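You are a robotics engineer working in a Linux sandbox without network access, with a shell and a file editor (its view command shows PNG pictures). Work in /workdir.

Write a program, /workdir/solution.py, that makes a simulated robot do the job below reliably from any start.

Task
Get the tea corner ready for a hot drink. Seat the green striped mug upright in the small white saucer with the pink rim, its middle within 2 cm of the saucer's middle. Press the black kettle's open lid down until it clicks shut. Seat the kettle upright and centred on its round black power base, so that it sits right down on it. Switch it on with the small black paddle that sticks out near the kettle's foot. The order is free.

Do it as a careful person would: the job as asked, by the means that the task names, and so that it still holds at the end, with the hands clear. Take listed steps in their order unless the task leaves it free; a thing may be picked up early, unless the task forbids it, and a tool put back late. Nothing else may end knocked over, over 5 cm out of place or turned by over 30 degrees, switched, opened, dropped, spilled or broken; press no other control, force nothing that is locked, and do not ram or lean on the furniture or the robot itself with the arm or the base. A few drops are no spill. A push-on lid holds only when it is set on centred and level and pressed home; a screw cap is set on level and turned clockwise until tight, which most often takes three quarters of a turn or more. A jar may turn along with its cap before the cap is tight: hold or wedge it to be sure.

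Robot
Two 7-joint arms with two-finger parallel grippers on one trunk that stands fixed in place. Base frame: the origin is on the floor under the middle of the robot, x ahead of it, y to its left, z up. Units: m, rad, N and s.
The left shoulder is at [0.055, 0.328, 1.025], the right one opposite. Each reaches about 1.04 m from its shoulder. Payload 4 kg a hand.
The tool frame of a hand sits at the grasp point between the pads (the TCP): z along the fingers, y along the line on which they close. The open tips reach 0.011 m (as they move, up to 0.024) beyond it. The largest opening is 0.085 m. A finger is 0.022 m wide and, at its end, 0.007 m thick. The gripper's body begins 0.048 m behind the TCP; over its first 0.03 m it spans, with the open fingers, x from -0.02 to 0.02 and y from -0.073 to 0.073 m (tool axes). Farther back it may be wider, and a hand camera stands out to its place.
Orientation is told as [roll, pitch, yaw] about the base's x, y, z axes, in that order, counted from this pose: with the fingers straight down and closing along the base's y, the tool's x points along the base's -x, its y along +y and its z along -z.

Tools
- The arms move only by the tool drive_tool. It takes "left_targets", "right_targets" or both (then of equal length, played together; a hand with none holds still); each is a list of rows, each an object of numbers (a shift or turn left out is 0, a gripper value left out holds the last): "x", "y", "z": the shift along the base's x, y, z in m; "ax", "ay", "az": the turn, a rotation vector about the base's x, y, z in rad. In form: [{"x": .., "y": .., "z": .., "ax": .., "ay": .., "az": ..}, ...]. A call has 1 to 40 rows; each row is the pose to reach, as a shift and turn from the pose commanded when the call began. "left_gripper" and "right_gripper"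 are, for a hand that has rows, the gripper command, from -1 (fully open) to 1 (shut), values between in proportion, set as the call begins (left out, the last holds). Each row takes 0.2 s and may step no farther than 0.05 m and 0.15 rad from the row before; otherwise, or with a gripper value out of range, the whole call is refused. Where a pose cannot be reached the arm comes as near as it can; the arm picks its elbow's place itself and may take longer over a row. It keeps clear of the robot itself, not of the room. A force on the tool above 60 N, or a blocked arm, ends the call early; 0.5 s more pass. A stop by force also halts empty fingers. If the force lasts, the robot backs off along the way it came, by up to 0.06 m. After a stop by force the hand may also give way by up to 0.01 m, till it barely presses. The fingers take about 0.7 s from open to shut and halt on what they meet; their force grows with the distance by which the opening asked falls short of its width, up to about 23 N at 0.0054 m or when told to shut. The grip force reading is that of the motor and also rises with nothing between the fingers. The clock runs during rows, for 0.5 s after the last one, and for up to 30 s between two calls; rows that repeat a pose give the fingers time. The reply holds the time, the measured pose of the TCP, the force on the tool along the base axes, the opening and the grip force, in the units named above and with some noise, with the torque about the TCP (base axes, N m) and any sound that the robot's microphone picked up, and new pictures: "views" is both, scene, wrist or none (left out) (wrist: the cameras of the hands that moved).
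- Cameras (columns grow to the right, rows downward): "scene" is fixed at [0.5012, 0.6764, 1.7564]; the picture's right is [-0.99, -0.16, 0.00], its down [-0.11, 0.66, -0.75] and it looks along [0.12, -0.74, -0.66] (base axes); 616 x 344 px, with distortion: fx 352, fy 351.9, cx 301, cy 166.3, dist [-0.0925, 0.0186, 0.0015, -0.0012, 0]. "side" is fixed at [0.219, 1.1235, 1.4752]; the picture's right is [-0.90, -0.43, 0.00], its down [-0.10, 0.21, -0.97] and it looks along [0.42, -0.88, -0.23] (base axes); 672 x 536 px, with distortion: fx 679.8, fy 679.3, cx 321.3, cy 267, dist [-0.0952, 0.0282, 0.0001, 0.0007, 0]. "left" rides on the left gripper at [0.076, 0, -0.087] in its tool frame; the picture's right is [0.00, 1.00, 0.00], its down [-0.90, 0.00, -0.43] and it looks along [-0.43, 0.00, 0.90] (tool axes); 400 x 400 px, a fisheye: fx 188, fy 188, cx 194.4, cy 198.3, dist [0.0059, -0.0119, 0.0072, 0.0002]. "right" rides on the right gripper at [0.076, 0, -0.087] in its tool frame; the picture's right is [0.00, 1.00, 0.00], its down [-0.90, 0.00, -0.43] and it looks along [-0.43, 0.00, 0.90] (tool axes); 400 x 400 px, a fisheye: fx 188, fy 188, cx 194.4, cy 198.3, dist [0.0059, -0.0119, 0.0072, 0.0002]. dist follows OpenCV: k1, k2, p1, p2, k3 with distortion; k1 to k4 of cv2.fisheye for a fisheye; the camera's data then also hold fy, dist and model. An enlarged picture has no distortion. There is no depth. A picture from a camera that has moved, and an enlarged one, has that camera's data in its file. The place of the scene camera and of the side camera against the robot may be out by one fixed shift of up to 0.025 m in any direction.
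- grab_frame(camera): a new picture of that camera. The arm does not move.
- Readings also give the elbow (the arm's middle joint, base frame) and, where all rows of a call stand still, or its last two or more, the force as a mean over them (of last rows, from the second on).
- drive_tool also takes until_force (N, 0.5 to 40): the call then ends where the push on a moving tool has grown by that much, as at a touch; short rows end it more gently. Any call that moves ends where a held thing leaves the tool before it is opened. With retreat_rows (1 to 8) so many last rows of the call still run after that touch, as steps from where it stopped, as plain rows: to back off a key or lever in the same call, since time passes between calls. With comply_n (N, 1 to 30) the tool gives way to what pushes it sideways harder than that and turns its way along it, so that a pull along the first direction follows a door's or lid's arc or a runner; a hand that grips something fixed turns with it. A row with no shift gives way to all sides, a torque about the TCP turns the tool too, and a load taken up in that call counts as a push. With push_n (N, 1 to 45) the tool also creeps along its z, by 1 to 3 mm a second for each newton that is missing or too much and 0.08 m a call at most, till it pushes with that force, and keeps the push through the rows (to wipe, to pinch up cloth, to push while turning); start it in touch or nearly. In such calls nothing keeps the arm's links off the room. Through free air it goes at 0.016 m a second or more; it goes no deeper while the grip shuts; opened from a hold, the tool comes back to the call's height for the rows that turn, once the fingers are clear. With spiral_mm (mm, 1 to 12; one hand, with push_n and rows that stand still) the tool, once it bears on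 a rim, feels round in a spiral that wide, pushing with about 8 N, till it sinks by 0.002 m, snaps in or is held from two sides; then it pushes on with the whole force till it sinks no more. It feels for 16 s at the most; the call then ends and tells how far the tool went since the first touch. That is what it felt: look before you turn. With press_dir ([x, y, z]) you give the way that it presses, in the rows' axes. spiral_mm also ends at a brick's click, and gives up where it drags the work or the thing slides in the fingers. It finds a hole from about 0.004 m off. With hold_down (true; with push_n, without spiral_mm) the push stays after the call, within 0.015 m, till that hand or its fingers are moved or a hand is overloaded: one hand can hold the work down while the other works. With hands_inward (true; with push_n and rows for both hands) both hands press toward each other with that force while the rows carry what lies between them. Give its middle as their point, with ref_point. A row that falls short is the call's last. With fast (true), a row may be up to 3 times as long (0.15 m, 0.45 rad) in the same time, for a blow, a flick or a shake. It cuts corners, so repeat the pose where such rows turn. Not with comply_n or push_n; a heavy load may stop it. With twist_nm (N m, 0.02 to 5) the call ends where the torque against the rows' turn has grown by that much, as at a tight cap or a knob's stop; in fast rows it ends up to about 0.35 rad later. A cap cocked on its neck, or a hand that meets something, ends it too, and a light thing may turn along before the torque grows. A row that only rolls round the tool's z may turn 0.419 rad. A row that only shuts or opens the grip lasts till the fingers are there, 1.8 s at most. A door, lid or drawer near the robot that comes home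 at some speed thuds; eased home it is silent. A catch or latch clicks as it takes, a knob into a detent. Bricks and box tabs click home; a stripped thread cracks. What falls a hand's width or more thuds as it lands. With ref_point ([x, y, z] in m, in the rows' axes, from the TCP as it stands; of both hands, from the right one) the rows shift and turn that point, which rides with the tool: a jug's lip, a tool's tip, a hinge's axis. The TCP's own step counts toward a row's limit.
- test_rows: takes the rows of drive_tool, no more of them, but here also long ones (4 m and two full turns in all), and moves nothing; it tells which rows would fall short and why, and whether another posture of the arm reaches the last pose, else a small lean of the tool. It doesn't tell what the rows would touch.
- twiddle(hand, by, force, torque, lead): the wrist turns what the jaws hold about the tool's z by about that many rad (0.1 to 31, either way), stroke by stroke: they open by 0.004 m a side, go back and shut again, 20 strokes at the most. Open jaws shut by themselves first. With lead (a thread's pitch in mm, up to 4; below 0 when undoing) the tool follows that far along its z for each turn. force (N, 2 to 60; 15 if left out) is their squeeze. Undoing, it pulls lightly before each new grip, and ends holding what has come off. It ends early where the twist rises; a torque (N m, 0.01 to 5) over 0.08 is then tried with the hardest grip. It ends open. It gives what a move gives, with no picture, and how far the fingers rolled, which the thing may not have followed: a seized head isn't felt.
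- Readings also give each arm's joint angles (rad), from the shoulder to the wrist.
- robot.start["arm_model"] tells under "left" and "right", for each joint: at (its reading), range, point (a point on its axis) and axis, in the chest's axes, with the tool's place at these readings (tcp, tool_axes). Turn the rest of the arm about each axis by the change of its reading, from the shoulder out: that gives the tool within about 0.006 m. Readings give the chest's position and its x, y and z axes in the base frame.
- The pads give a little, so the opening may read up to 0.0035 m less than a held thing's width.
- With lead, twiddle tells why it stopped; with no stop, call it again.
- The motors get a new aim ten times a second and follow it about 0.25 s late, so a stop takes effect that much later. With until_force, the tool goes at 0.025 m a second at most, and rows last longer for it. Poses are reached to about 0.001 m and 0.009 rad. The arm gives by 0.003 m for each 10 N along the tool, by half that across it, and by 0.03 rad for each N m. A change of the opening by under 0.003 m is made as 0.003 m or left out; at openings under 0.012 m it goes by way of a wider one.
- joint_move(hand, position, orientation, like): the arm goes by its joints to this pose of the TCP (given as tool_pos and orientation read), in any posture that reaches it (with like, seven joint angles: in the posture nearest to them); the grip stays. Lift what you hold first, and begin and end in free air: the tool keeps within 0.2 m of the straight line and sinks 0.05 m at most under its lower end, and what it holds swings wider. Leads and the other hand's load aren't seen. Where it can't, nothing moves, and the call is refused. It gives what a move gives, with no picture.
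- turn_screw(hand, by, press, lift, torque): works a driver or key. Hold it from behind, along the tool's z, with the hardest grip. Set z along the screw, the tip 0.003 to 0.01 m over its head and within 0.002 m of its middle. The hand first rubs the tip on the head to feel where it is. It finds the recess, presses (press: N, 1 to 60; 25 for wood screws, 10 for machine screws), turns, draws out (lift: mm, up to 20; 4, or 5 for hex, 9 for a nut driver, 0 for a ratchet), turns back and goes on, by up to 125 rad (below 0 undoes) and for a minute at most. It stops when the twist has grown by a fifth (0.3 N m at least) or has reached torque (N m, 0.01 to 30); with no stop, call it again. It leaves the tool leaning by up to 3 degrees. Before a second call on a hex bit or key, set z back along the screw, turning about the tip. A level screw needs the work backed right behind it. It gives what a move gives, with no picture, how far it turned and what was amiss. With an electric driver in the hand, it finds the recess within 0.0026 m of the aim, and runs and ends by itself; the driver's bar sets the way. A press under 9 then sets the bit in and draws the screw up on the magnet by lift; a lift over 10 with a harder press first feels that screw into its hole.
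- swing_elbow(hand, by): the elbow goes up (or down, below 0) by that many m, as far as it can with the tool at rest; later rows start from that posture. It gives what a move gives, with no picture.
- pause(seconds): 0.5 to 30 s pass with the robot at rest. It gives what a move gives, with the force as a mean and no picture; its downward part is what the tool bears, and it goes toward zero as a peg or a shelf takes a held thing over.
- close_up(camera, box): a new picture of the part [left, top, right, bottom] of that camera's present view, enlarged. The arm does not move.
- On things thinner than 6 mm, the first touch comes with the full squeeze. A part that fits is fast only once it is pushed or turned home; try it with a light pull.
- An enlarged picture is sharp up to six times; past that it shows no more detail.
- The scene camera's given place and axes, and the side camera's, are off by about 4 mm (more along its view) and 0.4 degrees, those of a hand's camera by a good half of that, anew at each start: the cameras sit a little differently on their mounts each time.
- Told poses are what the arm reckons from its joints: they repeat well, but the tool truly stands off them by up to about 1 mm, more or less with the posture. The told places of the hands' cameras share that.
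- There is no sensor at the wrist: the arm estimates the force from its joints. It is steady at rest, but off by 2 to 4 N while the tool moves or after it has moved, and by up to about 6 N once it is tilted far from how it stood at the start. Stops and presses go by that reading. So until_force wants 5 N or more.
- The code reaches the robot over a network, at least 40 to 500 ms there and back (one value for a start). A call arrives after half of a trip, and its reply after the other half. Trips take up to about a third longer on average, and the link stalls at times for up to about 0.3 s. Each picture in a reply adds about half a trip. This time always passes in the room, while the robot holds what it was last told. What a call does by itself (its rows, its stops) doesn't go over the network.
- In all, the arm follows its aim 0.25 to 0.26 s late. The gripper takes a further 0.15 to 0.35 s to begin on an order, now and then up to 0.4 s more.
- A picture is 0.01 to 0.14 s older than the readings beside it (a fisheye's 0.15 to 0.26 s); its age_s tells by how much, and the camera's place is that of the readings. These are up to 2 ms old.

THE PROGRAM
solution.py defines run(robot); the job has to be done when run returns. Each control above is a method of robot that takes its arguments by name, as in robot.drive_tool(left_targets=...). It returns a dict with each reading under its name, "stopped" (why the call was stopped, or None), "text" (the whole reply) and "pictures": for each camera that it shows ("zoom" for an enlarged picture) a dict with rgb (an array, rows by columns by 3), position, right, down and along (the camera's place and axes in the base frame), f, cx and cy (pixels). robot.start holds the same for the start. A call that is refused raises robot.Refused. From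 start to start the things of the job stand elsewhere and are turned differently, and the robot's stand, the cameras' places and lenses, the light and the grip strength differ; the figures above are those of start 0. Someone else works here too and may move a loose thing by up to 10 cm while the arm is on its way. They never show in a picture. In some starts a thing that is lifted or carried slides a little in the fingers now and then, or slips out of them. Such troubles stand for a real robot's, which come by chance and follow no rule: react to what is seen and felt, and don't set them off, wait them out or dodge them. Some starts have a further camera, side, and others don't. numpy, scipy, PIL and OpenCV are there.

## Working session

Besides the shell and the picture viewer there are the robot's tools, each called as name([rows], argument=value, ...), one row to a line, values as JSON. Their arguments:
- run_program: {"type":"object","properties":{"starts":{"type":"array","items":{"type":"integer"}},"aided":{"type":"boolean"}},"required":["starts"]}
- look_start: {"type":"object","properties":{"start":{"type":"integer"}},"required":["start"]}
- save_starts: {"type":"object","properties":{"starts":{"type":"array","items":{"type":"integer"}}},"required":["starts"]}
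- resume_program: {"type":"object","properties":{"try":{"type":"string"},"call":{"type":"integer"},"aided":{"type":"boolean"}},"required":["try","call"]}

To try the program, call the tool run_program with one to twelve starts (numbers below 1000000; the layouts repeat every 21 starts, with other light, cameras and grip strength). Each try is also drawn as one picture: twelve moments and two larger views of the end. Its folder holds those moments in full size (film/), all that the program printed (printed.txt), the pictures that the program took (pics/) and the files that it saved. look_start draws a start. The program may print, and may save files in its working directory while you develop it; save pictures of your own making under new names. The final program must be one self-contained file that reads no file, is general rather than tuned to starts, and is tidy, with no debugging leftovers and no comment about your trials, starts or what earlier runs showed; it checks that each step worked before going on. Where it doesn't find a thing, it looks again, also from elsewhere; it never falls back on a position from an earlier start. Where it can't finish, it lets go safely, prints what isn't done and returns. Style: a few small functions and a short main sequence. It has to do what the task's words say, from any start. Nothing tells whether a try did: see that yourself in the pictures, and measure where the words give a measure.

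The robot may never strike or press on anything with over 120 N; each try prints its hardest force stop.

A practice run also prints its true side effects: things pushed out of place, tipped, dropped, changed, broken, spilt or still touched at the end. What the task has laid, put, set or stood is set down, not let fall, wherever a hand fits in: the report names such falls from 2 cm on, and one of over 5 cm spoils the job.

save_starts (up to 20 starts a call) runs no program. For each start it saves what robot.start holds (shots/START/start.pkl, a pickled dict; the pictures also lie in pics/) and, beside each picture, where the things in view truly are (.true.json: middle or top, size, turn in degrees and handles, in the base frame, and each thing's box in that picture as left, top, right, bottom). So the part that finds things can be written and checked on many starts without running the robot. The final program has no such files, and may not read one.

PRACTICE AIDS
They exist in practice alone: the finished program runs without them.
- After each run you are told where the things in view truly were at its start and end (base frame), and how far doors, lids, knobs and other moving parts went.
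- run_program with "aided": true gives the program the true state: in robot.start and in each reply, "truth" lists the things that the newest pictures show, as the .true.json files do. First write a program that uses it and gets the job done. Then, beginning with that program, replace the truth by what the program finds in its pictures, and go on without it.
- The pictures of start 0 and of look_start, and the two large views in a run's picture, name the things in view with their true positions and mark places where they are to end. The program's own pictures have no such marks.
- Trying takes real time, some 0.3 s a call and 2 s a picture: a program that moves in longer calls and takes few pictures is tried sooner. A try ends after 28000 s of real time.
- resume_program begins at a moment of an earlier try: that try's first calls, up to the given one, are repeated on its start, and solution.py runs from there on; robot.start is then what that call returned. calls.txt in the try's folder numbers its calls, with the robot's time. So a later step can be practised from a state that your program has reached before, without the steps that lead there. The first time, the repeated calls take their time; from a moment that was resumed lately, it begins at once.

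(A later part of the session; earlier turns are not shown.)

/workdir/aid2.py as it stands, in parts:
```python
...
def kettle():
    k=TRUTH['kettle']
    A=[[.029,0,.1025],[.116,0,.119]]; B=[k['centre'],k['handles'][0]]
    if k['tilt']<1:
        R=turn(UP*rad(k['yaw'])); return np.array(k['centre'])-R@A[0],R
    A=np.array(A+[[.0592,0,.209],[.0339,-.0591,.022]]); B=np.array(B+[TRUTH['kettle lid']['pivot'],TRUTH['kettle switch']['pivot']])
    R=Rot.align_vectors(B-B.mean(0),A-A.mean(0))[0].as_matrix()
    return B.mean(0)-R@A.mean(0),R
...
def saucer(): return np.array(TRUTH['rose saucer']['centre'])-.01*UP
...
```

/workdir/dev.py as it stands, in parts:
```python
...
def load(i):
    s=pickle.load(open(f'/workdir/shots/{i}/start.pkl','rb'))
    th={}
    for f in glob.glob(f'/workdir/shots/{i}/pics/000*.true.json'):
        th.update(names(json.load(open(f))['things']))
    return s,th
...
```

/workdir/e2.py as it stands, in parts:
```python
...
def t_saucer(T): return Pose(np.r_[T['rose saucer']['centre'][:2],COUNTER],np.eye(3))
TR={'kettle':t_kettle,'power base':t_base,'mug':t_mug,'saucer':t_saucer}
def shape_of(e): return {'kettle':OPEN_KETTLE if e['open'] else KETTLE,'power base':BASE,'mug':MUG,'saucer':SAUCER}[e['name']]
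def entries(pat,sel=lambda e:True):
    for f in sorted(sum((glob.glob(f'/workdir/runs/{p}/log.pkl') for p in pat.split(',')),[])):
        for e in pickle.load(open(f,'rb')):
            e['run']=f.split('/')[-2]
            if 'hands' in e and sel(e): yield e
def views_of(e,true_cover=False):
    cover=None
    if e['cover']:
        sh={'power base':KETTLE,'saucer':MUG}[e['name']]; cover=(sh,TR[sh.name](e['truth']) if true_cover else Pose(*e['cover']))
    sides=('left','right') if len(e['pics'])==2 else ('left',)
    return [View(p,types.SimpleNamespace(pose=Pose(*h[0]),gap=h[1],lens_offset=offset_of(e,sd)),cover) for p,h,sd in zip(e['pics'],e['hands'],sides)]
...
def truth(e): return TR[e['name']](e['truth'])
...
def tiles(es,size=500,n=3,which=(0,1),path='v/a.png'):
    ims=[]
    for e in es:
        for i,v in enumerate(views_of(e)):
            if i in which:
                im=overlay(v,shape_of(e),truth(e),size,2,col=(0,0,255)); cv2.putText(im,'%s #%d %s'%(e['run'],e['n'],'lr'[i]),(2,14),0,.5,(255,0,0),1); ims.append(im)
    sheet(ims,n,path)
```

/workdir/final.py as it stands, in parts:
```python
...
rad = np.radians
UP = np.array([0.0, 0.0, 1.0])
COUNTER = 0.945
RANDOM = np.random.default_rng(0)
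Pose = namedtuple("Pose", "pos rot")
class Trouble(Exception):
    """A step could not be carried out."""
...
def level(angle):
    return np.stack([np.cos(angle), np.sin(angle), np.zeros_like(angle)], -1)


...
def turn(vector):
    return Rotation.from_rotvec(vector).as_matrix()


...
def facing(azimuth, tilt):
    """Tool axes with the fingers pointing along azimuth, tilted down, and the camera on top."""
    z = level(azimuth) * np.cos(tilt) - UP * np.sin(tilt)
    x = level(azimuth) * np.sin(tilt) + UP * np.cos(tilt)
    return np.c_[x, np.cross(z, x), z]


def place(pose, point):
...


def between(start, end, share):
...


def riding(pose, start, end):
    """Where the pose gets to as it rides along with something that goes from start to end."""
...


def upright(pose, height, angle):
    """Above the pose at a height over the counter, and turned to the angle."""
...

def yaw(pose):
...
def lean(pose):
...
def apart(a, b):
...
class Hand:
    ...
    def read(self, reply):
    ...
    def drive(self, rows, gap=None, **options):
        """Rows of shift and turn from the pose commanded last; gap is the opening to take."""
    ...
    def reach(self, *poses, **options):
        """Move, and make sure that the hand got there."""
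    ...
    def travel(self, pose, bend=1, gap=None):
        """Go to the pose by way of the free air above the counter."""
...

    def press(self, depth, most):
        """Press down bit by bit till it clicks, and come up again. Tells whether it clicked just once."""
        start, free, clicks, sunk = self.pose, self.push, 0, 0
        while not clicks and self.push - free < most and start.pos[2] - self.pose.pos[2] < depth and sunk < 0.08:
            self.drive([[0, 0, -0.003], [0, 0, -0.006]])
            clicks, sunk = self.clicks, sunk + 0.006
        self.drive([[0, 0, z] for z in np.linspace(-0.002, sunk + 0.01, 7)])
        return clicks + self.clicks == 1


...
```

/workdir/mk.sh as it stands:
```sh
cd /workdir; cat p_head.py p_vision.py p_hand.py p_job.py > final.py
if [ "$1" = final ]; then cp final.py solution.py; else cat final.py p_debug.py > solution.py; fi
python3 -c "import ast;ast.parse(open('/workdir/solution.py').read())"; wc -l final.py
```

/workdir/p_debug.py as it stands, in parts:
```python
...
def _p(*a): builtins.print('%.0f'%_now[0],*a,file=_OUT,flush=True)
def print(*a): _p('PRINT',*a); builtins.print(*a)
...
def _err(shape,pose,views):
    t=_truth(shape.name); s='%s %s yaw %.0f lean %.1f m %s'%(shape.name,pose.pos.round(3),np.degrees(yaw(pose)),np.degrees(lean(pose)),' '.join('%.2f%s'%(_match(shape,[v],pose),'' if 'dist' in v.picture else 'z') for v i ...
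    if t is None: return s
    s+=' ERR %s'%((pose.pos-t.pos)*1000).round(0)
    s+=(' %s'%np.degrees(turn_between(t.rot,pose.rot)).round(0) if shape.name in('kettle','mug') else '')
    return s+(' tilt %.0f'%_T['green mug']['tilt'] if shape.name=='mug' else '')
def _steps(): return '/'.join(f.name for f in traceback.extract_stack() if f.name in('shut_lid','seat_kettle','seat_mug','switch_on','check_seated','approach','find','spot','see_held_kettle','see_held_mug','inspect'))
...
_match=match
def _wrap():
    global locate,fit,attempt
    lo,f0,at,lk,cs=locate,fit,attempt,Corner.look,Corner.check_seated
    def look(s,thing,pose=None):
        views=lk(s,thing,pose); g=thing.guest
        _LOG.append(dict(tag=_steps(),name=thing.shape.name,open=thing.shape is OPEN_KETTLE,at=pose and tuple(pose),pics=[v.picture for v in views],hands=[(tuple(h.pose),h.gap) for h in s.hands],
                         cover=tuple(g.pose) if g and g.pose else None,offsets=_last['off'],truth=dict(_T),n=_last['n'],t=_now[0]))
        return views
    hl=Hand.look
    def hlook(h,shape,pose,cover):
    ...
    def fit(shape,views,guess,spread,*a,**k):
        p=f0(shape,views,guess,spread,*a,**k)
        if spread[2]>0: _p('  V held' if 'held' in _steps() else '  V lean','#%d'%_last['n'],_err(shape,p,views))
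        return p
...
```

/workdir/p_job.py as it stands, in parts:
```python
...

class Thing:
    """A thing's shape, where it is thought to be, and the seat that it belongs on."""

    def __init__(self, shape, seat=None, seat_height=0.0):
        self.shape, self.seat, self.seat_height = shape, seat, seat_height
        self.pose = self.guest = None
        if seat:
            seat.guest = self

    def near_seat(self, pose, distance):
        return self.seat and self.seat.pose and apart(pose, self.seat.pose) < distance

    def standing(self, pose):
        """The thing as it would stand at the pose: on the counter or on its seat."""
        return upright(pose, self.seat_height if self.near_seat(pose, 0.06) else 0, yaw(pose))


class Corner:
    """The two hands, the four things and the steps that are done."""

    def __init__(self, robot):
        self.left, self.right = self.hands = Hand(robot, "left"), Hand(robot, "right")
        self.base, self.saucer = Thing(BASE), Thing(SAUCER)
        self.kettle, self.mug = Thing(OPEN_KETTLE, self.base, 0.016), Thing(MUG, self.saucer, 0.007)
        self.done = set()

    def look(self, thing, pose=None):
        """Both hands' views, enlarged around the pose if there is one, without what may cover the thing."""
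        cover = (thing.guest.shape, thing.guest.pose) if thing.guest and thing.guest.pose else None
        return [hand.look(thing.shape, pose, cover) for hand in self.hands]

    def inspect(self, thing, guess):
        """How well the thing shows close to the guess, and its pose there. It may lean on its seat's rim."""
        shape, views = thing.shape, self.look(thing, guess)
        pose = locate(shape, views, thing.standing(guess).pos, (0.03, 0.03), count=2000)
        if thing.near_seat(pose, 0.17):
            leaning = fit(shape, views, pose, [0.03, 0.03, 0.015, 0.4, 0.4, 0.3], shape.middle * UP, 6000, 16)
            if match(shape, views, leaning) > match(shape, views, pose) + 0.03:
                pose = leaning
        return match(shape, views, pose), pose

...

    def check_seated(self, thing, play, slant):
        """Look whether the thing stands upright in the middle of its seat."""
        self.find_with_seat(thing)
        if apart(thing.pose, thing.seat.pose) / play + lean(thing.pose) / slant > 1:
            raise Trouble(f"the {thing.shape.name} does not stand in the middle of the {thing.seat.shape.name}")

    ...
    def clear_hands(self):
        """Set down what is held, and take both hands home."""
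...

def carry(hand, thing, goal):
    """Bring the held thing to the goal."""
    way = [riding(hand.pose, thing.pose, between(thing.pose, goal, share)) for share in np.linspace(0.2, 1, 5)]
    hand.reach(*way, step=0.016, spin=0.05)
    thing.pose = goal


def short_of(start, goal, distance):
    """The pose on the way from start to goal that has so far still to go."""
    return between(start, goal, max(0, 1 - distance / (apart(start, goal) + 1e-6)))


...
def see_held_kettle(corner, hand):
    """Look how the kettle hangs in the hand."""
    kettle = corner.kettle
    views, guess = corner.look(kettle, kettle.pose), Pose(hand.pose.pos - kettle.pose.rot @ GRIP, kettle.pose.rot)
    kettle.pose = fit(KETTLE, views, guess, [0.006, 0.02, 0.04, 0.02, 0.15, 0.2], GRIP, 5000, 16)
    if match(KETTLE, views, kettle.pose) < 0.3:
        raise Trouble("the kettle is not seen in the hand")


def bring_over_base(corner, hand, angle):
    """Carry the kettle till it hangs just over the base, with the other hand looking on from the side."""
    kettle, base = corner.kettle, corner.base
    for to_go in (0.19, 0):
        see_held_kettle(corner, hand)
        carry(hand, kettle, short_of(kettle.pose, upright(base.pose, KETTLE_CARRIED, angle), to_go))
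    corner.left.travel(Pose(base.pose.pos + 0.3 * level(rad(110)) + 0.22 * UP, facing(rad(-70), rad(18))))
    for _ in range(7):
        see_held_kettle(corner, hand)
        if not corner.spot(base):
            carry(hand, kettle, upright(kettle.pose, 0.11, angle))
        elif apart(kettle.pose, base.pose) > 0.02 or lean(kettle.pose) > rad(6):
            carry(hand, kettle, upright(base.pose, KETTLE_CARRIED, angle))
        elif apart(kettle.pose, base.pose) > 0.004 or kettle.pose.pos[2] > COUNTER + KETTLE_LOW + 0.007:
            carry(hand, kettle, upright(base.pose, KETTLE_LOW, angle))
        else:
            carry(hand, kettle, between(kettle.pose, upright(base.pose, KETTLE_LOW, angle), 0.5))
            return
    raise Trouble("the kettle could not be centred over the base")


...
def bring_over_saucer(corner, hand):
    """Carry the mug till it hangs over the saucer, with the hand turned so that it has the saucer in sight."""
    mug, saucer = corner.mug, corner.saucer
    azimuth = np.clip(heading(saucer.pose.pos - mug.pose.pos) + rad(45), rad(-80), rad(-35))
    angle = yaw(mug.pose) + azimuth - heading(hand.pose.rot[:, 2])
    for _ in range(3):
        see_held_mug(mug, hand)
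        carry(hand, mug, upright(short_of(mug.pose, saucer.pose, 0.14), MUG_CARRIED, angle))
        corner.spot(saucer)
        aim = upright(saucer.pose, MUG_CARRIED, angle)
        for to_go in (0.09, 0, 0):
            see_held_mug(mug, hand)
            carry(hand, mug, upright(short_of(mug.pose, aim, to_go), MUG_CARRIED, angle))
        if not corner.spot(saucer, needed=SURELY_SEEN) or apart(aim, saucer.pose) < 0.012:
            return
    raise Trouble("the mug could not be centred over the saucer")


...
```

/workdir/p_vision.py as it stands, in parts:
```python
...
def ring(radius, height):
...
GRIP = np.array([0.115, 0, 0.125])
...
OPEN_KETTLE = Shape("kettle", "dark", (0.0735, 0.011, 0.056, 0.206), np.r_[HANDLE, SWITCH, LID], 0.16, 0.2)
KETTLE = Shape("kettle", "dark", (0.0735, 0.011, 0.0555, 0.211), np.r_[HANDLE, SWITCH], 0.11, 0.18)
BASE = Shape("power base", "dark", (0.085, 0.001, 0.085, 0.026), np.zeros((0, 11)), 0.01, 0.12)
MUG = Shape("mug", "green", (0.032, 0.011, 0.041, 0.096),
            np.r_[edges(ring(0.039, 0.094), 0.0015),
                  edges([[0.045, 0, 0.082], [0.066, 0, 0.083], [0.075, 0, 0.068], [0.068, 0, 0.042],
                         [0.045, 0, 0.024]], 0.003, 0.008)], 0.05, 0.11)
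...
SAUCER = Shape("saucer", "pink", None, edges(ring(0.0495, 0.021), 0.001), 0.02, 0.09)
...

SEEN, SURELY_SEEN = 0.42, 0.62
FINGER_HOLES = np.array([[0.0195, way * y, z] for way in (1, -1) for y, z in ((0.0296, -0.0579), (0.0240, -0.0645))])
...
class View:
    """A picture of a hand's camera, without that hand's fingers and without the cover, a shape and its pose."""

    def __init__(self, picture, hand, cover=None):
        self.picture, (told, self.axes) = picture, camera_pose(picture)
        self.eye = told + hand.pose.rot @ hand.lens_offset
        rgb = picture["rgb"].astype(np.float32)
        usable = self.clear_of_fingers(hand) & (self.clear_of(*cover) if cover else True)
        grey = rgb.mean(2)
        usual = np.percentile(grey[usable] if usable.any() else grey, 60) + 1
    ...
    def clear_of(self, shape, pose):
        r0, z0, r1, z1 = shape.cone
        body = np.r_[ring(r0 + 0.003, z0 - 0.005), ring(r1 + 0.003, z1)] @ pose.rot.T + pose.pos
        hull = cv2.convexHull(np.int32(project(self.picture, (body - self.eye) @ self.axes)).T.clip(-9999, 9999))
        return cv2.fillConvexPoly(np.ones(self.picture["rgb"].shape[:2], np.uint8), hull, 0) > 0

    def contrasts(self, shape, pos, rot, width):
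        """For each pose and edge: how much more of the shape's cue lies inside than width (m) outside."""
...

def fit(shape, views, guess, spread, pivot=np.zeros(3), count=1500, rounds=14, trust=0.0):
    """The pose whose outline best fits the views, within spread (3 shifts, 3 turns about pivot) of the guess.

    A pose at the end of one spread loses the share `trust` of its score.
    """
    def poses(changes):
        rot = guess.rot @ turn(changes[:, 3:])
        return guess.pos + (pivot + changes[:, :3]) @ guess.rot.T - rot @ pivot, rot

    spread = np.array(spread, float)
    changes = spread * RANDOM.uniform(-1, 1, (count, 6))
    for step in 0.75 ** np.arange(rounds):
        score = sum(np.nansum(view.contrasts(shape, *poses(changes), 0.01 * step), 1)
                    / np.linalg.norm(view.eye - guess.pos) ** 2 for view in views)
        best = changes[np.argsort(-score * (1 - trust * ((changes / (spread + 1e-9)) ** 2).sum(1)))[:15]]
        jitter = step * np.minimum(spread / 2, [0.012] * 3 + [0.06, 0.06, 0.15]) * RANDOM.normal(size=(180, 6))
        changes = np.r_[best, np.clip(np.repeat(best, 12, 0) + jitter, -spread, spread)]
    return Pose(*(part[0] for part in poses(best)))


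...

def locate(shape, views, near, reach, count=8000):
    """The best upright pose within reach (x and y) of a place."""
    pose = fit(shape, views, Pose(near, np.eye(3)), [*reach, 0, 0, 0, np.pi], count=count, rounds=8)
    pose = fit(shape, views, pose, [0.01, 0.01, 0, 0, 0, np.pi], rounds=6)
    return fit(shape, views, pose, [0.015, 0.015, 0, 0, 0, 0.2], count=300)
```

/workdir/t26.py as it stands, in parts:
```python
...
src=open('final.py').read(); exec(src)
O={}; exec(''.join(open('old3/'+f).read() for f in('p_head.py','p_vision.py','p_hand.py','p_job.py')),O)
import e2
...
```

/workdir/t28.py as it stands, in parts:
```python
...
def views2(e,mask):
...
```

```bash
cd /workdir && python3 - <<'EOF'
s=open('p_vision.py').read()
old=s[s.index("def fit(shape"):s.index("def locate(shape")]
new='''def score(shape, views, near, pos, rot, width=0.002):
    """How well the outline fits at each of some poses near a place. Close views count most."""
    return sum(np.nansum(view.contrasts(shape, pos.reshape(-1, 3), rot.reshape(-1, 3, 3), width), 1)
               / np.linalg.norm(view.eye - near) ** 2 for view in views)


def match(shape, views, pose):
    """How well the outline shows at this pose, from 0 to 1."""
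    seen = np.array([view.contrasts(shape, pose.pos[None], pose.rot[None], 0.004)[0] for view in views])
    counts = np.isfinite(seen).sum(1)
    weights = counts / [np.linalg.norm(view.eye - pose.pos) ** 2 for view in views] + 1e-9
    return np.average(np.nansum(seen, 1) / np.maximum(counts, 0.6 * seen.shape[1]), weights=weights)


def fit(shape, views, guess, spread, pivot=np.zeros(3), count=1500, rounds=14, trust=0.0):
    """The pose whose outline best fits the views, within spread (3 shifts, 3 turns about pivot) of the guess.

    A pose at the end of one spread loses the share `trust` of its score.
    """
    def poses(changes):
        rot = guess.rot @ turn(changes[:, 3:])
        return guess.pos + (pivot + changes[:, :3]) @ guess.rot.T - rot @ pivot, rot

    spread = np.array(spread, float)
    changes = spread * RANDOM.uniform(-1, 1, (count, 6))
    for step in 0.75 ** np.arange(rounds):
        belief = np.exp(-trust * ((changes / (spread + 1e-9)) ** 2).sum(1))
        best = changes[np.argsort(-belief * score(shape, views, guess.pos, *poses(changes), 0.01 * step))[:15]]
        jitter = step * np.minimum(spread / 2, [0.012] * 3 + [0.06, 0.06, 0.15]) * RANDOM.normal(size=(180, 6))
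        changes = np.r_[best, np.clip(np.repeat(best, 12, 0) + jitter, -spread, spread)]
    return Pose(*(part[0] for part in poses(best)))


'''
s=s.replace(old,new)
s+='''

def tipped(shape, views, pose):
    """The leaning pose close to an upright one if that fits clearly better, or else the upright one."""
    leaning = fit(shape, views, pose, [0.03, 0.03, 0.015, 0.4, 0.4, 0.3], shape.middle * UP, 6000, 16, trust=0.1)
    return leaning if score(shape, views, pose.pos, *leaning) > 1.15 * score(shape, views, pose.pos, *pose) else pose
'''
s=s.replace("body = np.r_[ring(r0 + 0.003, z0 - 0.005), ring(r1 + 0.003, z1)]","body = np.r_[ring(r0 + 0.004, z0 - 0.005), ring(r1 + 0.004, z1)]")
open('p_vision.py','w').write(s)
EOF
cat > t33.py <<'EOF'
from t28 import *
def oldmatch(shape, views, pose):
    seen = [view.contrasts(shape, pose.pos[None], pose.rot[None], 0.004)[0] for view in views]
    return max(np.nansum(c) / max(np.isfinite(c).sum(), 0.6 * len(c)) for c in seen)
def one(e):
    try: t=truth(e)
    except KeyError: return
    sh=shape_of(e); rg=np.random.default_rng(e['n']); T=e['truth']
    v=views2(e,0 if 'kettle base_top' in T and 'shut_lid' not in e['tag'] else None) if e['name']=='kettle' else views_of(e)
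    at=Pose(*e['at']); covered=bool(e['cover']) and apart(Pose(*e['cover']),t)<.07
    if apart(at,t)>.03:
        p=locate(sh,v,np.r_[at.pos[:2],COUNTER],(.03,.03),count=2000)
        if apart(p,t)<.015: return
        return e['name'],'false',match(sh,v,p),oldmatch(sh,v,p),e['run'],e['n'],e['tag'],0,0
    if e['name']=='kettle' and lean(t)>.1: return
    p=locate(sh,v,t.pos,(.03,.03),count=2000); q=p
    if e['name']=='mug' and 'rose saucer' in T and apart(t,t_saucer(T))<.17: q=tipped(sh,v,p)
    out=[(e['name'],'cov' if covered else 'true',match(sh,v,p),oldmatch(sh,v,p),e['run'],e['n'],e['tag'],apart(p,t)*1000,np.degrees(lean(q)))]
    a=rg.uniform(0,7); p=locate(sh,v,t.pos+level(a)*rg.uniform(.06,.1),(.03,.03),count=2000)
    if apart(p,t)>.015: out.append((e['name'],'moved',match(sh,v,p),oldmatch(sh,v,p),e['run'],e['n'],e['tag'],apart(p,t)*1000,0))
    return out
if __name__=='__main__':
    es=[e for e in entries('013*,014*,017*') if e['at'] and 'held' not in e['tag']]
    print(len(es)); R=[]
    for r in Pool(2).map(one,es): R+=r if isinstance(r,list) else [r] if r else []
    pickle.dump(R,open('t33.pkl','wb'))
    for name in TR:
        for k in('true','cov','moved','false'):
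            A=np.array([(r[2],r[3],r[7]) for r in R if r[0]==name and r[1]==k])
            if len(A): print(name,k,len(A),'new',np.percentile(A[:,0],[0,5,25,50,75,95,100]).round(2),'old',np.percentile(A[:,1],[0,5,50,95,100]).round(2),'err',np.percentile(A[:,2],[50,95,100]).round(0))
    print([(r[4],r[5],round(r[8])) for r in R if r[8]>0])
EOF
OMP_NUM_THREADS=1 timeout 575 python3 t33.py
```

```text
453
kettle true 168 new [0.34 0.44 0.53 0.65 0.75 0.83 0.86] old [0.36 0.48 0.71 0.87 0.9 ] err [ 3. 10. 13.]
kettle moved 158 new [0.17 0.19 0.24 0.29 0.37 0.48 0.55] old [0.2  0.21 0.35 0.54 0.63] err [ 55. 102. 123.]
kettle false 10 new [0.22 0.23 0.27 0.31 0.34 0.41 0.44] old [0.23 0.24 0.35 0.57 0.58] err [0. 0. 0.]
power base true 18 new [0.75 0.75 0.77 0.82 0.86 0.89 0.89] old [0.79 0.8  0.88 0.92 0.92] err [ 4.  8. 13.]
power base cov 80 new [0.4  0.42 0.52 0.66 0.72 0.79 0.81] old [0.46 0.53 0.67 0.8  0.87] err [ 3.  7. 15.]
power base moved 83 new [0.04 0.07 0.11 0.18 0.24 0.34 0.47] old [0.04 0.07 0.19 0.42 0.53] err [ 49. 112. 125.]
power base false 9 new [0.12 0.12 0.14 0.2  0.32 0.39 0.43] old [0.22 0.23 0.29 0.42 0.44] err [0. 0. 0.]
mug true 64 new [0.2  0.24 0.64 0.75 0.81 0.86 0.89] old [0.23 0.26 0.82 0.93 0.96] err [2. 4. 6.]
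mug moved 60 new [0.11 0.13 0.16 0.2  0.22 0.29 0.35] old [0.11 0.13 0.22 0.32 0.4 ] err [ 76. 110. 132.]
mug false 11 new [0.14 0.15 0.22 0.36 0.38 0.4  0.4 ] old [0.17 0.17 0.38 0.53 0.54] err [0. 0. 0.]
saucer true 30 new [0.4  0.5  0.61 0.84 0.91 0.99 1.  ] old [0.51 0.8  1.   1.   1.  ] err [2. 7. 9.]
saucer cov 39 new [0.17 0.42 0.52 0.55 0.93 0.98 0.99] old [0.23 0.43 0.61 0.98 0.99] err [ 4. 12. 26.]
saucer moved 64 new [0.02 0.04 0.08 0.12 0.16 0.2  0.22] old [0.02 0.06 0.15 0.21 0.25] err [ 93. 102. 110.]
saucer false 18 new [0.03 0.07 0.11 0.13 0.16 0.3  0.32] old [0.05 0.07 0.14 0.35 0.35] err [0. 0. 0.]
[('013_start21', 10, 0), ('013_start21', 34, 0), ('013_start21', 40, 0), ('013_start21', 57, 0), ('013_start21', 79, 0), ('013_start21', 83, 0), ('013_start21', 104, 0), ('013_start21', 112, 30), ('013_start21', 116, 0), ('013_start21', 119, 17), ('013_start21', 126, 17), ('013_start21', 130, 0), ('013_start21', 133, 0), ('013_start21', 137, 0), ('013_start21', 145, 0), ('013_start21', 149, 0), ('013_start38', 16, 0), ('013_start38', 56, 0), ('013_start38', 77, 0), ('013_start38', 92, 0), ('013_start38', 96, 0), ('013_start38', 111, 0), ('013_start38', 139, 20), ('013_start38', 143, 0), ('013_start38', 164, 0), ('013_start38', 170, 0), ('013_start38', 185, 23), ('013_start38', 197, 0), ('013_start38', 201, 0), ('013_start38', 213, 0), ('014_start23', 10, 0), ('014_start23', 33, 0), ('014_start23', 39, 0), ('014_start23', 56, 0), ('014_start23', 62, 0), ('014_start23', 85, 0), ('014_start23', 98, 0), ('014_start23', 102, 0), ('014_start23', 119, 0), ('014_start23', 136, 0), ('014_start23', 150, 0), ('014_start23', 180, 0), ('014_start25', 10, 0), ('014_start25', 30, 0), ('014_start25', 34, 0), ('014_start25', 40, 0), ('014_start25', 74, 0), ('014_start25', 104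, 0), ('014_start25', 120, 0), ('014_start25', 151, 0), ('014_start25', 158, 0), ('014_start26', 68, 0), ('014_start26', 91, 0), ('014_start26', 123, 0), ('014_start26', 132, 0), ('014_start26', 142, 0), ('014_start26', 149, 0), ('014_start29', 29, 0), ('014_start29', 33, 0), ('014_start29', 56, 0), ('014_start29', 63, 0), ('014_start29', 71, 0), ('014_start29', 77, 0), ('014_start29', 92, 0), ('014_start29', 98, 0), ('014_start29', 107, 0), ('014_start29', 111, 0), ('014_start29', 117, 0), ('014_start29', 136, 0), ('014_start29', 155, 0), ('014_start29', 164, 0), ('014_start29', 168, 0), ('014_start29', 175, 0), ('014_start29', 209, 0), ('014_start29', 226, 0), ('014_start29', 232, 0), ('014_start29', 242, 0), ('014_start29', 256, 0), ('014_start33', 16, 0), ('014_start33', 33, 0), ('014_start33', 39, 0), ('014_start33', 65, 0), ('014_start33', 73, 0), ('014_start33', 77, 0), ('014_start33', 88, 0), ('014_start33', 92, 0), ('014_start33', 98, 0), ('014_start33', 117, 0), ('014_start33', 124, 0), ('014_start33', 128, 0), ('014_start40', 10, 0), ('014_start40', 33, 0), ('014_start40', 39, 0), ('014_start40', 56, 0), ('014_start40', 81, 0), ('014_start40', 98, 0), ('014_start40', 102, 0), ('014_start40', 112, 0), ('014_start40', 122, 0), ('014_start40', 162, 0), ('017_start44', 21, 0), ('017_start44', 25, 0), ('017_start44', 41, 0), ('017_start44', 45, 0), ('017_start44', 68, 0), ('017_start44', 73, 0), ('017_start44', 78, 0), ('017_start44', 98, 0), ('017_start44', 100, 0), ('017_start44', 113, 0), ('017_start44', 117, 0), ('017_start44', 127, 0), ('017_start44', 133, 0), ('017_start44', 165, 0), ('017_start44', 191, 0), ('017_start44', 201, 0), ('017_start44', 223, 0), ('017_start44', 233, 0), ('017_start44', 243, 0), ('017_start44', 257, 0), ('017_start44', 269, 0), ('017_start44',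 273, 0), ('017_start44', 275, 0), ('017_start44', 279, 0), ('017_start44', 310, 0), ('017_start44', 325, 0), ('017_start44', 329, 0), ('017_start44', 336, 0), ('017_start44', 351, 0), ('017_start44', 358, 0), ('017_start44', 380, 0), ('017_start47', 14, 0), ('017_start47', 39, 0), ('017_start47', 59, 0), ('017_start47', 65, 0), ('017_start47', 67, 0), ('017_start47', 94, 0), ('017_start47', 116, 0), ('017_start47', 127, 0), ('017_start48', 10, 0), ('017_start48', 14, 0), ('017_start48', 25, 0), ('017_start48', 41, 0), ('017_start48', 45, 0), ('017_start48', 76, 0), ('017_start48', 90, 0), ('017_start48', 94, 0), ('017_start48', 98, 0), ('017_start48', 101, 0), ('017_start48', 108, 0), ('017_start48', 116, 0), ('017_start48', 121, 0), ('017_start48', 123, 0), ('017_start48', 135, 0), ('017_start48', 138, 0), ('017_start52', 10, 0), ('017_start52', 18, 0), ('017_start52', 21, 0), ('017_start52', 25, 0), ('017_start52', 41, 0), ('017_start52', 48, 0), ('017_start52', 68, 0), ('017_start52', 79, 0), ('017_start52', 92, 0), ('017_start52', 100, 0), ('017_start52', 118, 0), ('017_start52', 137, 0), ('017_start52', 160, 0), ('017_start52', 167, 0), ('017_start52', 181, 0), ('017_start52', 187, 0), ('017_start52', 217, 0), ('017_start52', 222, 0), ('017_start52', 227, 0), ('017_start52', 237, 0), ('017_start52', 242, 0), ('017_start52', 247, 0), ('017_start52', 253, 0), ('017_start52', 273, 0), ('017_start52', 280, 0), ('017_start52', 285, 0), ('017_start53', 18, 0), ('017_start53', 25, 0), ('017_start53', 41, 0), ('017_start53', 68, 0), ('017_start53', 76, 0), ('017_start53', 80, 0), ('017_start53', 91, 0), ('017_start53', 95, 0), ('017_start53', 99, 0), ('017_start53', 121, 0), ('017_start53', 129, 0), ('017_start53', 148, 0), ('017_start53', 152, 0), ('017_start53', 155, 0),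 ('017_start56', 14, 0), ('017_start56', 21, 0), ('017_start56', 25, 0), ('017_start56', 36, 0), ('017_start56', 44, 0), ('017_start56', 62, 0), ('017_start56', 67, 0), ('017_start56', 83, 0), ('017_start56', 104, 0), ('017_start56', 107, 0), ('017_start56', 114, 0), ('017_start56', 129, 0), ('017_start56', 144, 0), ('017_start56', 148, 0)]
```

```bash
cd /workdir && python3 - <<'EOF'
import pickle
R=pickle.load(open('t33.pkl','rb'))
for r in sorted(R,key=lambda r:r[2]):
    if r[1] in('true','cov') and r[2]<.5 and not(r[0]=='power base' and r[2]>.45): print(r[0],r[1],'%.2f %.2f'%r[2:4],r[4][4:],r[5],r[6].replace('/spot','').replace('/inspect',''),'err %.0f lean %.0f'%r[7:9])
EOF
```

```text
saucer cov 0.17 0.23 start29 168 seat_mug/check_seated/check_seated err 26 lean 0
mug true 0.20 0.23 start21 119 seat_mug err 5 lean 17
mug true 0.21 0.23 start21 126 seat_mug err 5 lean 17
mug true 0.24 0.26 start38 139 seat_mug err 2 lean 20
mug true 0.24 0.26 start21 133 seat_mug err 3 lean 0
mug true 0.25 0.27 start21 112 seat_mug err 2 lean 30
mug true 0.29 0.31 start38 185 seat_mug err 4 lean 23
mug true 0.30 0.42 start38 178 seat_mug err 1 lean 0
kettle true 0.34 0.36 start44 181 seat_kettle/find err 9 lean 0
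kettle true 0.36 0.37 start44 185 seat_kettle/find err 8 lean 0
saucer cov 0.37 0.53 start38 164 seat_mug/find err 5 lean 0
kettle true 0.39 0.46 start44 161 seat_kettle/find err 9 lean 0
kettle true 0.39 0.45 start21 16 shut_lid/approach err 3 lean 0
power base cov 0.40 0.46 start44 310 seat_kettle/check_seated/check_seated err 3 lean 0
saucer true 0.40 0.51 start33 107 seat_mug err 1 lean 0
kettle true 0.40 0.53 start44 153 seat_kettle/find err 9 lean 0
power base cov 0.40 0.53 start29 77 seat_kettle/check_seated/check_seated err 0 lean 0
power base cov 0.41 0.53 start29 75 seat_kettle/check_seated/check_seated err 1 lean 0
power base cov 0.41 0.47 start44 314 seat_kettle/check_seated/check_seated err 4 lean 0
kettle true 0.41 0.44 start44 165 seat_kettle/find err 9 lean 0
power base cov 0.42 0.47 start40 102 seat_kettle/check_seated/check_seated err 15 lean 0
saucer cov 0.43 0.43 start47 116 seat_mug err 4 lean 0
kettle true 0.43 0.47 start44 113 seat_kettle/find err 10 lean 0
saucer cov 0.43 0.43 start25 151 seat_mug err 8 lean 0
saucer cov 0.44 0.50 start47 127 seat_mug/check_seated/check_seated err 2 lean 0
power base cov 0.44 0.53 start53 80 seat_kettle/check_seated/check_seated err 2 lean 0
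kettle true 0.44 0.49 start44 121 seat_kettle/find err 11 lean 0
kettle true 0.44 0.57 start44 191 seat_kettle/find err 11 lean 0
kettle true 0.44 0.50 start44 195 seat_kettle/find err 10 lean 0
kettle true 0.45 0.47 start44 117 seat_kettle/find err 10 lean 0
kettle true 0.45 0.48 start44 125 seat_kettle/find err 11 lean 0
saucer cov 0.45 0.45 start26 142 seat_mug err 5 lean 0
kettle true 0.46 0.47 start23 16 shut_lid/approach err 1 lean 0
saucer cov 0.46 0.52 start29 232 seat_mug/check_seated/check_seated err 0 lean 0
kettle true 0.47 0.58 start44 171 seat_kettle/find err 13 lean 0
kettle true 0.48 0.49 start44 21 shut_lid/approach err 4 lean 0
kettle true 0.48 0.49 start44 25 shut_lid/approach err 4 lean 0
kettle true 0.48 0.49 start44 18 shut_lid/approach err 5 lean 0
kettle true 0.48 0.49 start44 14 shut_lid/approach err 5 lean 0
kettle true 0.49 0.49 start48 21 shut_lid/approach err 1 lean 0
kettle true 0.49 0.50 start56 14 shut_lid/approach err 5 lean 0
saucer cov 0.49 0.56 start53 136 seat_mug/check_seated/check_seated err 1 lean 0
kettle true 0.49 0.52 start44 376 switch_on/approach err 5 lean 0
kettle true 0.50 0.50 start56 18 shut_lid/approach err 5 lean 0
kettle true 0.50 0.56 start52 21 shut_lid/approach err 4 lean 0
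kettle true 0.50 0.50 start48 25 shut_lid/approach err 1 lean 0
```

```bash
cd /workdir && cat > t27.py <<'EOF'
from e2 import *
es=[e for e in entries('013_start21') if e['n'] in(16,)]+[e for e in entries('017_start44') if e['n'] in(25,)]
tiles(es,440,4,path='v/a.png')
EOF
python3 t27.py
```

```text
(no output)
```

View /workdir/v/a.png

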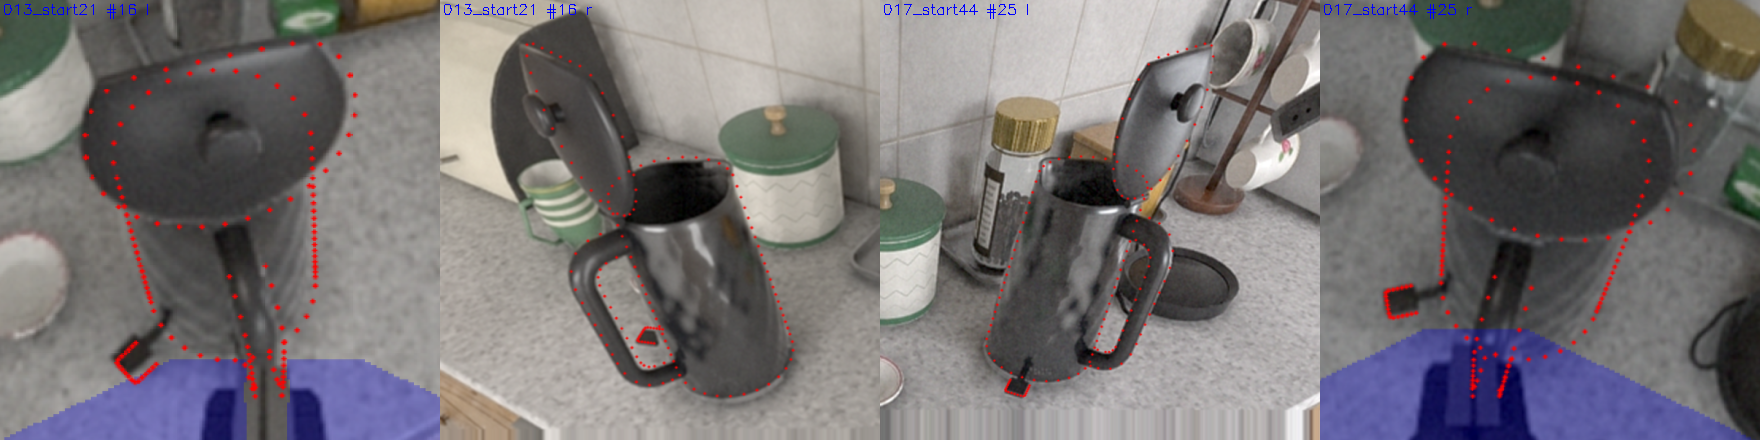

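```bash
cd /workdir && python3 - <<'EOF'
s=open('p_vision.py').read()
s=s.replace("SEEN, SURELY_SEEN = 0.42, 0.62","GLIMPSED, SEEN, SURELY_SEEN = 0.33, 0.45, 0.6")
s=s.replace('"""A picture of a hand\'s camera, without that hand\'s fingers and without the cover, a shape and its pose."""','"""A picture of a hand\'s camera, without that hand\'s fingers and without another thing, the cover."""')
open('p_vision.py','w').write(s)

s=open('p_hand.py').read()
old=s[s.index("    def press(self"):]
new='''    def press(self, depth, most):
        """Press down bit by bit till it clicks, and come up again. Tells whether it clicked and did not click back."""
        start, free, clicks, sunk = self.pose, self.push, 0, 0
        while not clicks and self.push - free < most and start.pos[2] - self.pose.pos[2] < depth and sunk < 0.08:
            self.drive([[0, 0, -0.003], [0, 0, -0.006]])
            clicks, sunk = self.clicks, sunk + 0.006
        self.drive([[0, 0, z] for z in np.linspace(-0.002, sunk + 0.01, 7)])
        return clicks == 1 and not self.clicks
'''
s=s.replace(old,new)
open('p_hand.py','w').write(s)

s=open('p_job.py').read()
old=s[s.index("class Thing:"):s.index("    def check_seated")]
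new='''class Thing:
    """A thing's shape, where it is thought to be, and the seat that it belongs on."""

    def __init__(self, shape, seat=None, seat_height=0.0):
        self.shape, self.seat, self.seat_height, self.partner, self.pose = shape, seat, seat_height, seat, None
        if seat:
            seat.partner = self

    def near_seat(self, pose, distance):
        return self.seat and self.seat.pose and apart(pose, self.seat.pose) < distance

    def standing(self, pose):
        """The thing as it would stand at the pose: on the counter or on its seat."""
        return upright(pose, self.seat_height if self.near_seat(pose, 0.06) else 0, yaw(pose))


class Corner:
    """The two hands, the four things and the steps that are done."""

    def __init__(self, robot):
        self.left, self.right = self.hands = Hand(robot, "left"), Hand(robot, "right")
        self.base, self.saucer = Thing(BASE), Thing(SAUCER)
        self.kettle, self.mug = Thing(OPEN_KETTLE, self.base, 0.016), Thing(MUG, self.saucer, 0.007)
        self.done = set()

    def look(self, thing, pose=None):
        """Both hands' views, enlarged around the pose if there is one, and without the thing's partner."""
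        partner = thing.partner
        cover = (partner.shape, partner.pose) if partner.pose and partner.shape.cone else None
        return [hand.look(thing.shape, pose, cover) for hand in self.hands]

    def guesses(self, thing, anywhere):
        """Where the thing may be: at its last place, else around that or anywhere on the counter."""
        regions = [(np.array([0.7, y, COUNTER]), (0.25, 0.17)) for y in (0.45, 0.15, -0.15, -0.45) if anywhere]
        if thing.pose:
            regions.append((thing.standing(thing.pose).pos, (0.12, 0.12)))
            yield thing.pose
        views = self.look(thing)
        found = [locate(thing.shape, views, *region) for region in regions]
        yield from sorted(found, key=lambda pose: -match(thing.shape, views, pose))[:2]

    def spot(self, thing, needed=GLIMPSED, anywhere=False):
        """Look closely at each guess, and keep the best. Tells whether the thing showed as well as needed."""
        best = needed
        for guess in self.guesses(thing, anywhere):
            views = self.look(thing, guess)
            pose = locate(thing.shape, views, thing.standing(guess).pos, (0.03, 0.03), count=2000)
            if thing.near_seat(pose, 0.17):
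                pose = tipped(thing.shape, views, pose)
            quality = match(thing.shape, views, pose)
            if quality > best:
                thing.pose, best = pose, quality
            if quality > SURELY_SEEN:
                break
        return best > needed

    def find(self, thing):
        """Search the whole counter for the thing, from one lookout after another."""
        lookouts = [(self.left, 0.18), (self.right, -0.18), (self.left, 0.42), (self.right, -0.42)]
        while not self.spot(thing, SEEN if lookouts else GLIMPSED, anywhere=True):
            if not lookouts:
                raise Trouble(f"the {thing.shape.name} can't be found")
            self.clear_hands()
            hand, y = lookouts.pop(0)
            hand.travel(Pose(np.array([0.5, y, COUNTER + 0.36]), facing(0, rad(42))))

    def has_moved(self, seat):
        """Whether a seat that should be covered surely shows elsewhere. If not, it keeps its place."""
        before = seat.pose
        self.spot(seat, SURELY_SEEN)
        if apart(before, seat.pose) < 0.025:
            seat.pose = before
        return seat.pose is not before

    def find_with_seat(self, thing):
        self.find(thing)
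        if not thing.near_seat(thing.pose, 0.1) or self.has_moved(thing.seat):
            self.find(thing.seat)

'''
s=s.replace(old,new)

old=s[s.index("def carry(hand"):s.index("def short_of")]
new='''def carry(hand, thing, goal):
    """Bring the held thing to the goal."""
    way = [riding(hand.pose, thing.pose, between(thing.pose, goal, share)) for share in np.linspace(0.2, 1, 5)]
    hand.reach(*way, step=0.016, spin=0.05)
    thing.pose = goal
    if hand.gap < 0.015:
        raise Trouble(f"the {thing.shape.name} slipped out")


'''
s=s.replace(old,new)

old=s[s.index("    kettle.pose = fit(KETTLE, views, guess"):s.index("def bring_over_base")]
new='''    kettle.pose = fit(KETTLE, views, guess, [0.004, 0.01, 0.04, 0.03, 0.15, 0.08], GRIP, 3000, trust=0.1)


'''
s=s.replace(old,new)
s=s.replace("        if not corner.spot(base):\n","        if not corner.spot(base, SEEN):\n")
s=s.replace("        corner.spot(saucer)\n","        corner.spot(saucer, SEEN)\n")
s=s.replace("if not corner.spot(saucer, needed=SURELY_SEEN) or apart(aim, saucer.pose) < 0.012:","if not corner.has_moved(saucer):")
open('p_job.py','w').write(s)

s=open('p_debug.py').read()
s=s.replace("g=thing.guest\n","g=thing.partner if not thing.seat else None\n")
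s=s.replace("s='%s %s yaw %.0f lean %.1f m %s'%(shape.name,pose.pos.round(3),np.degrees(yaw(pose)),np.degrees(lean(pose)),","s='%s %s yaw %.0f lean %.1f M%.2f %s'%(shape.name,pose.pos.round(3),np.degrees(yaw(pose)),np.degrees(lean(pose)),_match(shape,views,pose),")
s=s.replace("global locate,fit,attempt","global locate,fit,attempt,tipped\n    tp=tipped\n    def tipped(shape,views,pose):\n        p=tp(shape,views,pose)\n        if p is not pose: _p('  V LEANS','#%d'%_last['n'],_err(shape,p,views))\n        return p")
s=s.replace("if spread[2]>0: _p('  V held' if 'held' in _steps() else '  V lean',","if 'held' in _steps(): _p('  V held',")
open('p_debug.py','w').write(s)
EOF
sh mk.sh; python3 -m pyflakes final.py 2>/dev/null; sed -n '/^def see_held_kettle/,/^# ---.*the steps/p' p_job.py
```

```text
759 final.py
def see_held_kettle(corner, hand):
    """Look how the kettle hangs in the hand."""
    kettle = corner.kettle
    views, guess = corner.look(kettle, kettle.pose), Pose(hand.pose.pos - kettle.pose.rot @ GRIP, kettle.pose.rot)
    kettle.pose = fit(KETTLE, views, guess, [0.004, 0.01, 0.04, 0.03, 0.15, 0.08], GRIP, 3000, trust=0.1)


def bring_over_base(corner, hand, angle):
    """Carry the kettle till it hangs just over the base, with the other hand looking on from the side."""
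    kettle, base = corner.kettle, corner.base
    for to_go in (0.19, 0):
        see_held_kettle(corner, hand)
        carry(hand, kettle, short_of(kettle.pose, upright(base.pose, KETTLE_CARRIED, angle), to_go))
    corner.left.travel(Pose(base.pose.pos + 0.3 * level(rad(110)) + 0.22 * UP, facing(rad(-70), rad(18))))
    for _ in range(7):
        see_held_kettle(corner, hand)
        if not corner.spot(base, SEEN):
            carry(hand, kettle, upright(kettle.pose, 0.11, angle))
        elif apart(kettle.pose, base.pose) > 0.02 or lean(kettle.pose) > rad(6):
            carry(hand, kettle, upright(base.pose, KETTLE_CARRIED, angle))
        elif apart(kettle.pose, base.pose) > 0.004 or kettle.pose.pos[2] > COUNTER + KETTLE_LOW + 0.007:
            carry(hand, kettle, upright(base.pose, KETTLE_LOW, angle))
        else:
            carry(hand, kettle, between(kettle.pose, upright(base.pose, KETTLE_LOW, angle), 0.5))
            return
    raise Trouble("the kettle could not be centred over the base")


# ---------------------------------------------------------------- handling the mug

MUG_WAIST, MUG_CARRIED = 0.068, 0.036


def see_held_mug(mug, hand):
    """Look into the mug from the hand that holds it."""
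    mug.pose = fit(HELD_MUG, [hand.look(HELD_MUG, None, None)], mug.pose, [0.012, 0.012, 0.045, 0, 0, 0], count=3000)


def bring_over_saucer(corner, hand):
    """Carry the mug till it hangs over the saucer, with the hand turned so that it has the saucer in sight."""
    mug, saucer = corner.mug, corner.saucer
    azimuth = np.clip(heading(saucer.pose.pos - mug.pose.pos) + rad(45), rad(-80), rad(-35))
    angle = yaw(mug.pose) + azimuth - heading(hand.pose.rot[:, 2])
    for _ in range(3):
        see_held_mug(mug, hand)
        carry(hand, mug, upright(short_of(mug.pose, saucer.pose, 0.14), MUG_CARRIED, angle))
        corner.spot(saucer, SEEN)
        aim = upright(saucer.pose, MUG_CARRIED, angle)
        for to_go in (0.09, 0, 0):
            see_held_mug(mug, hand)
            carry(hand, mug, upright(short_of(mug.pose, aim, to_go), MUG_CARRIED, angle))
        if not corner.has_moved(saucer):
            return
    raise Trouble("the mug could not be centred over the saucer")


# ---------------------------------------------------------------- the steps
```

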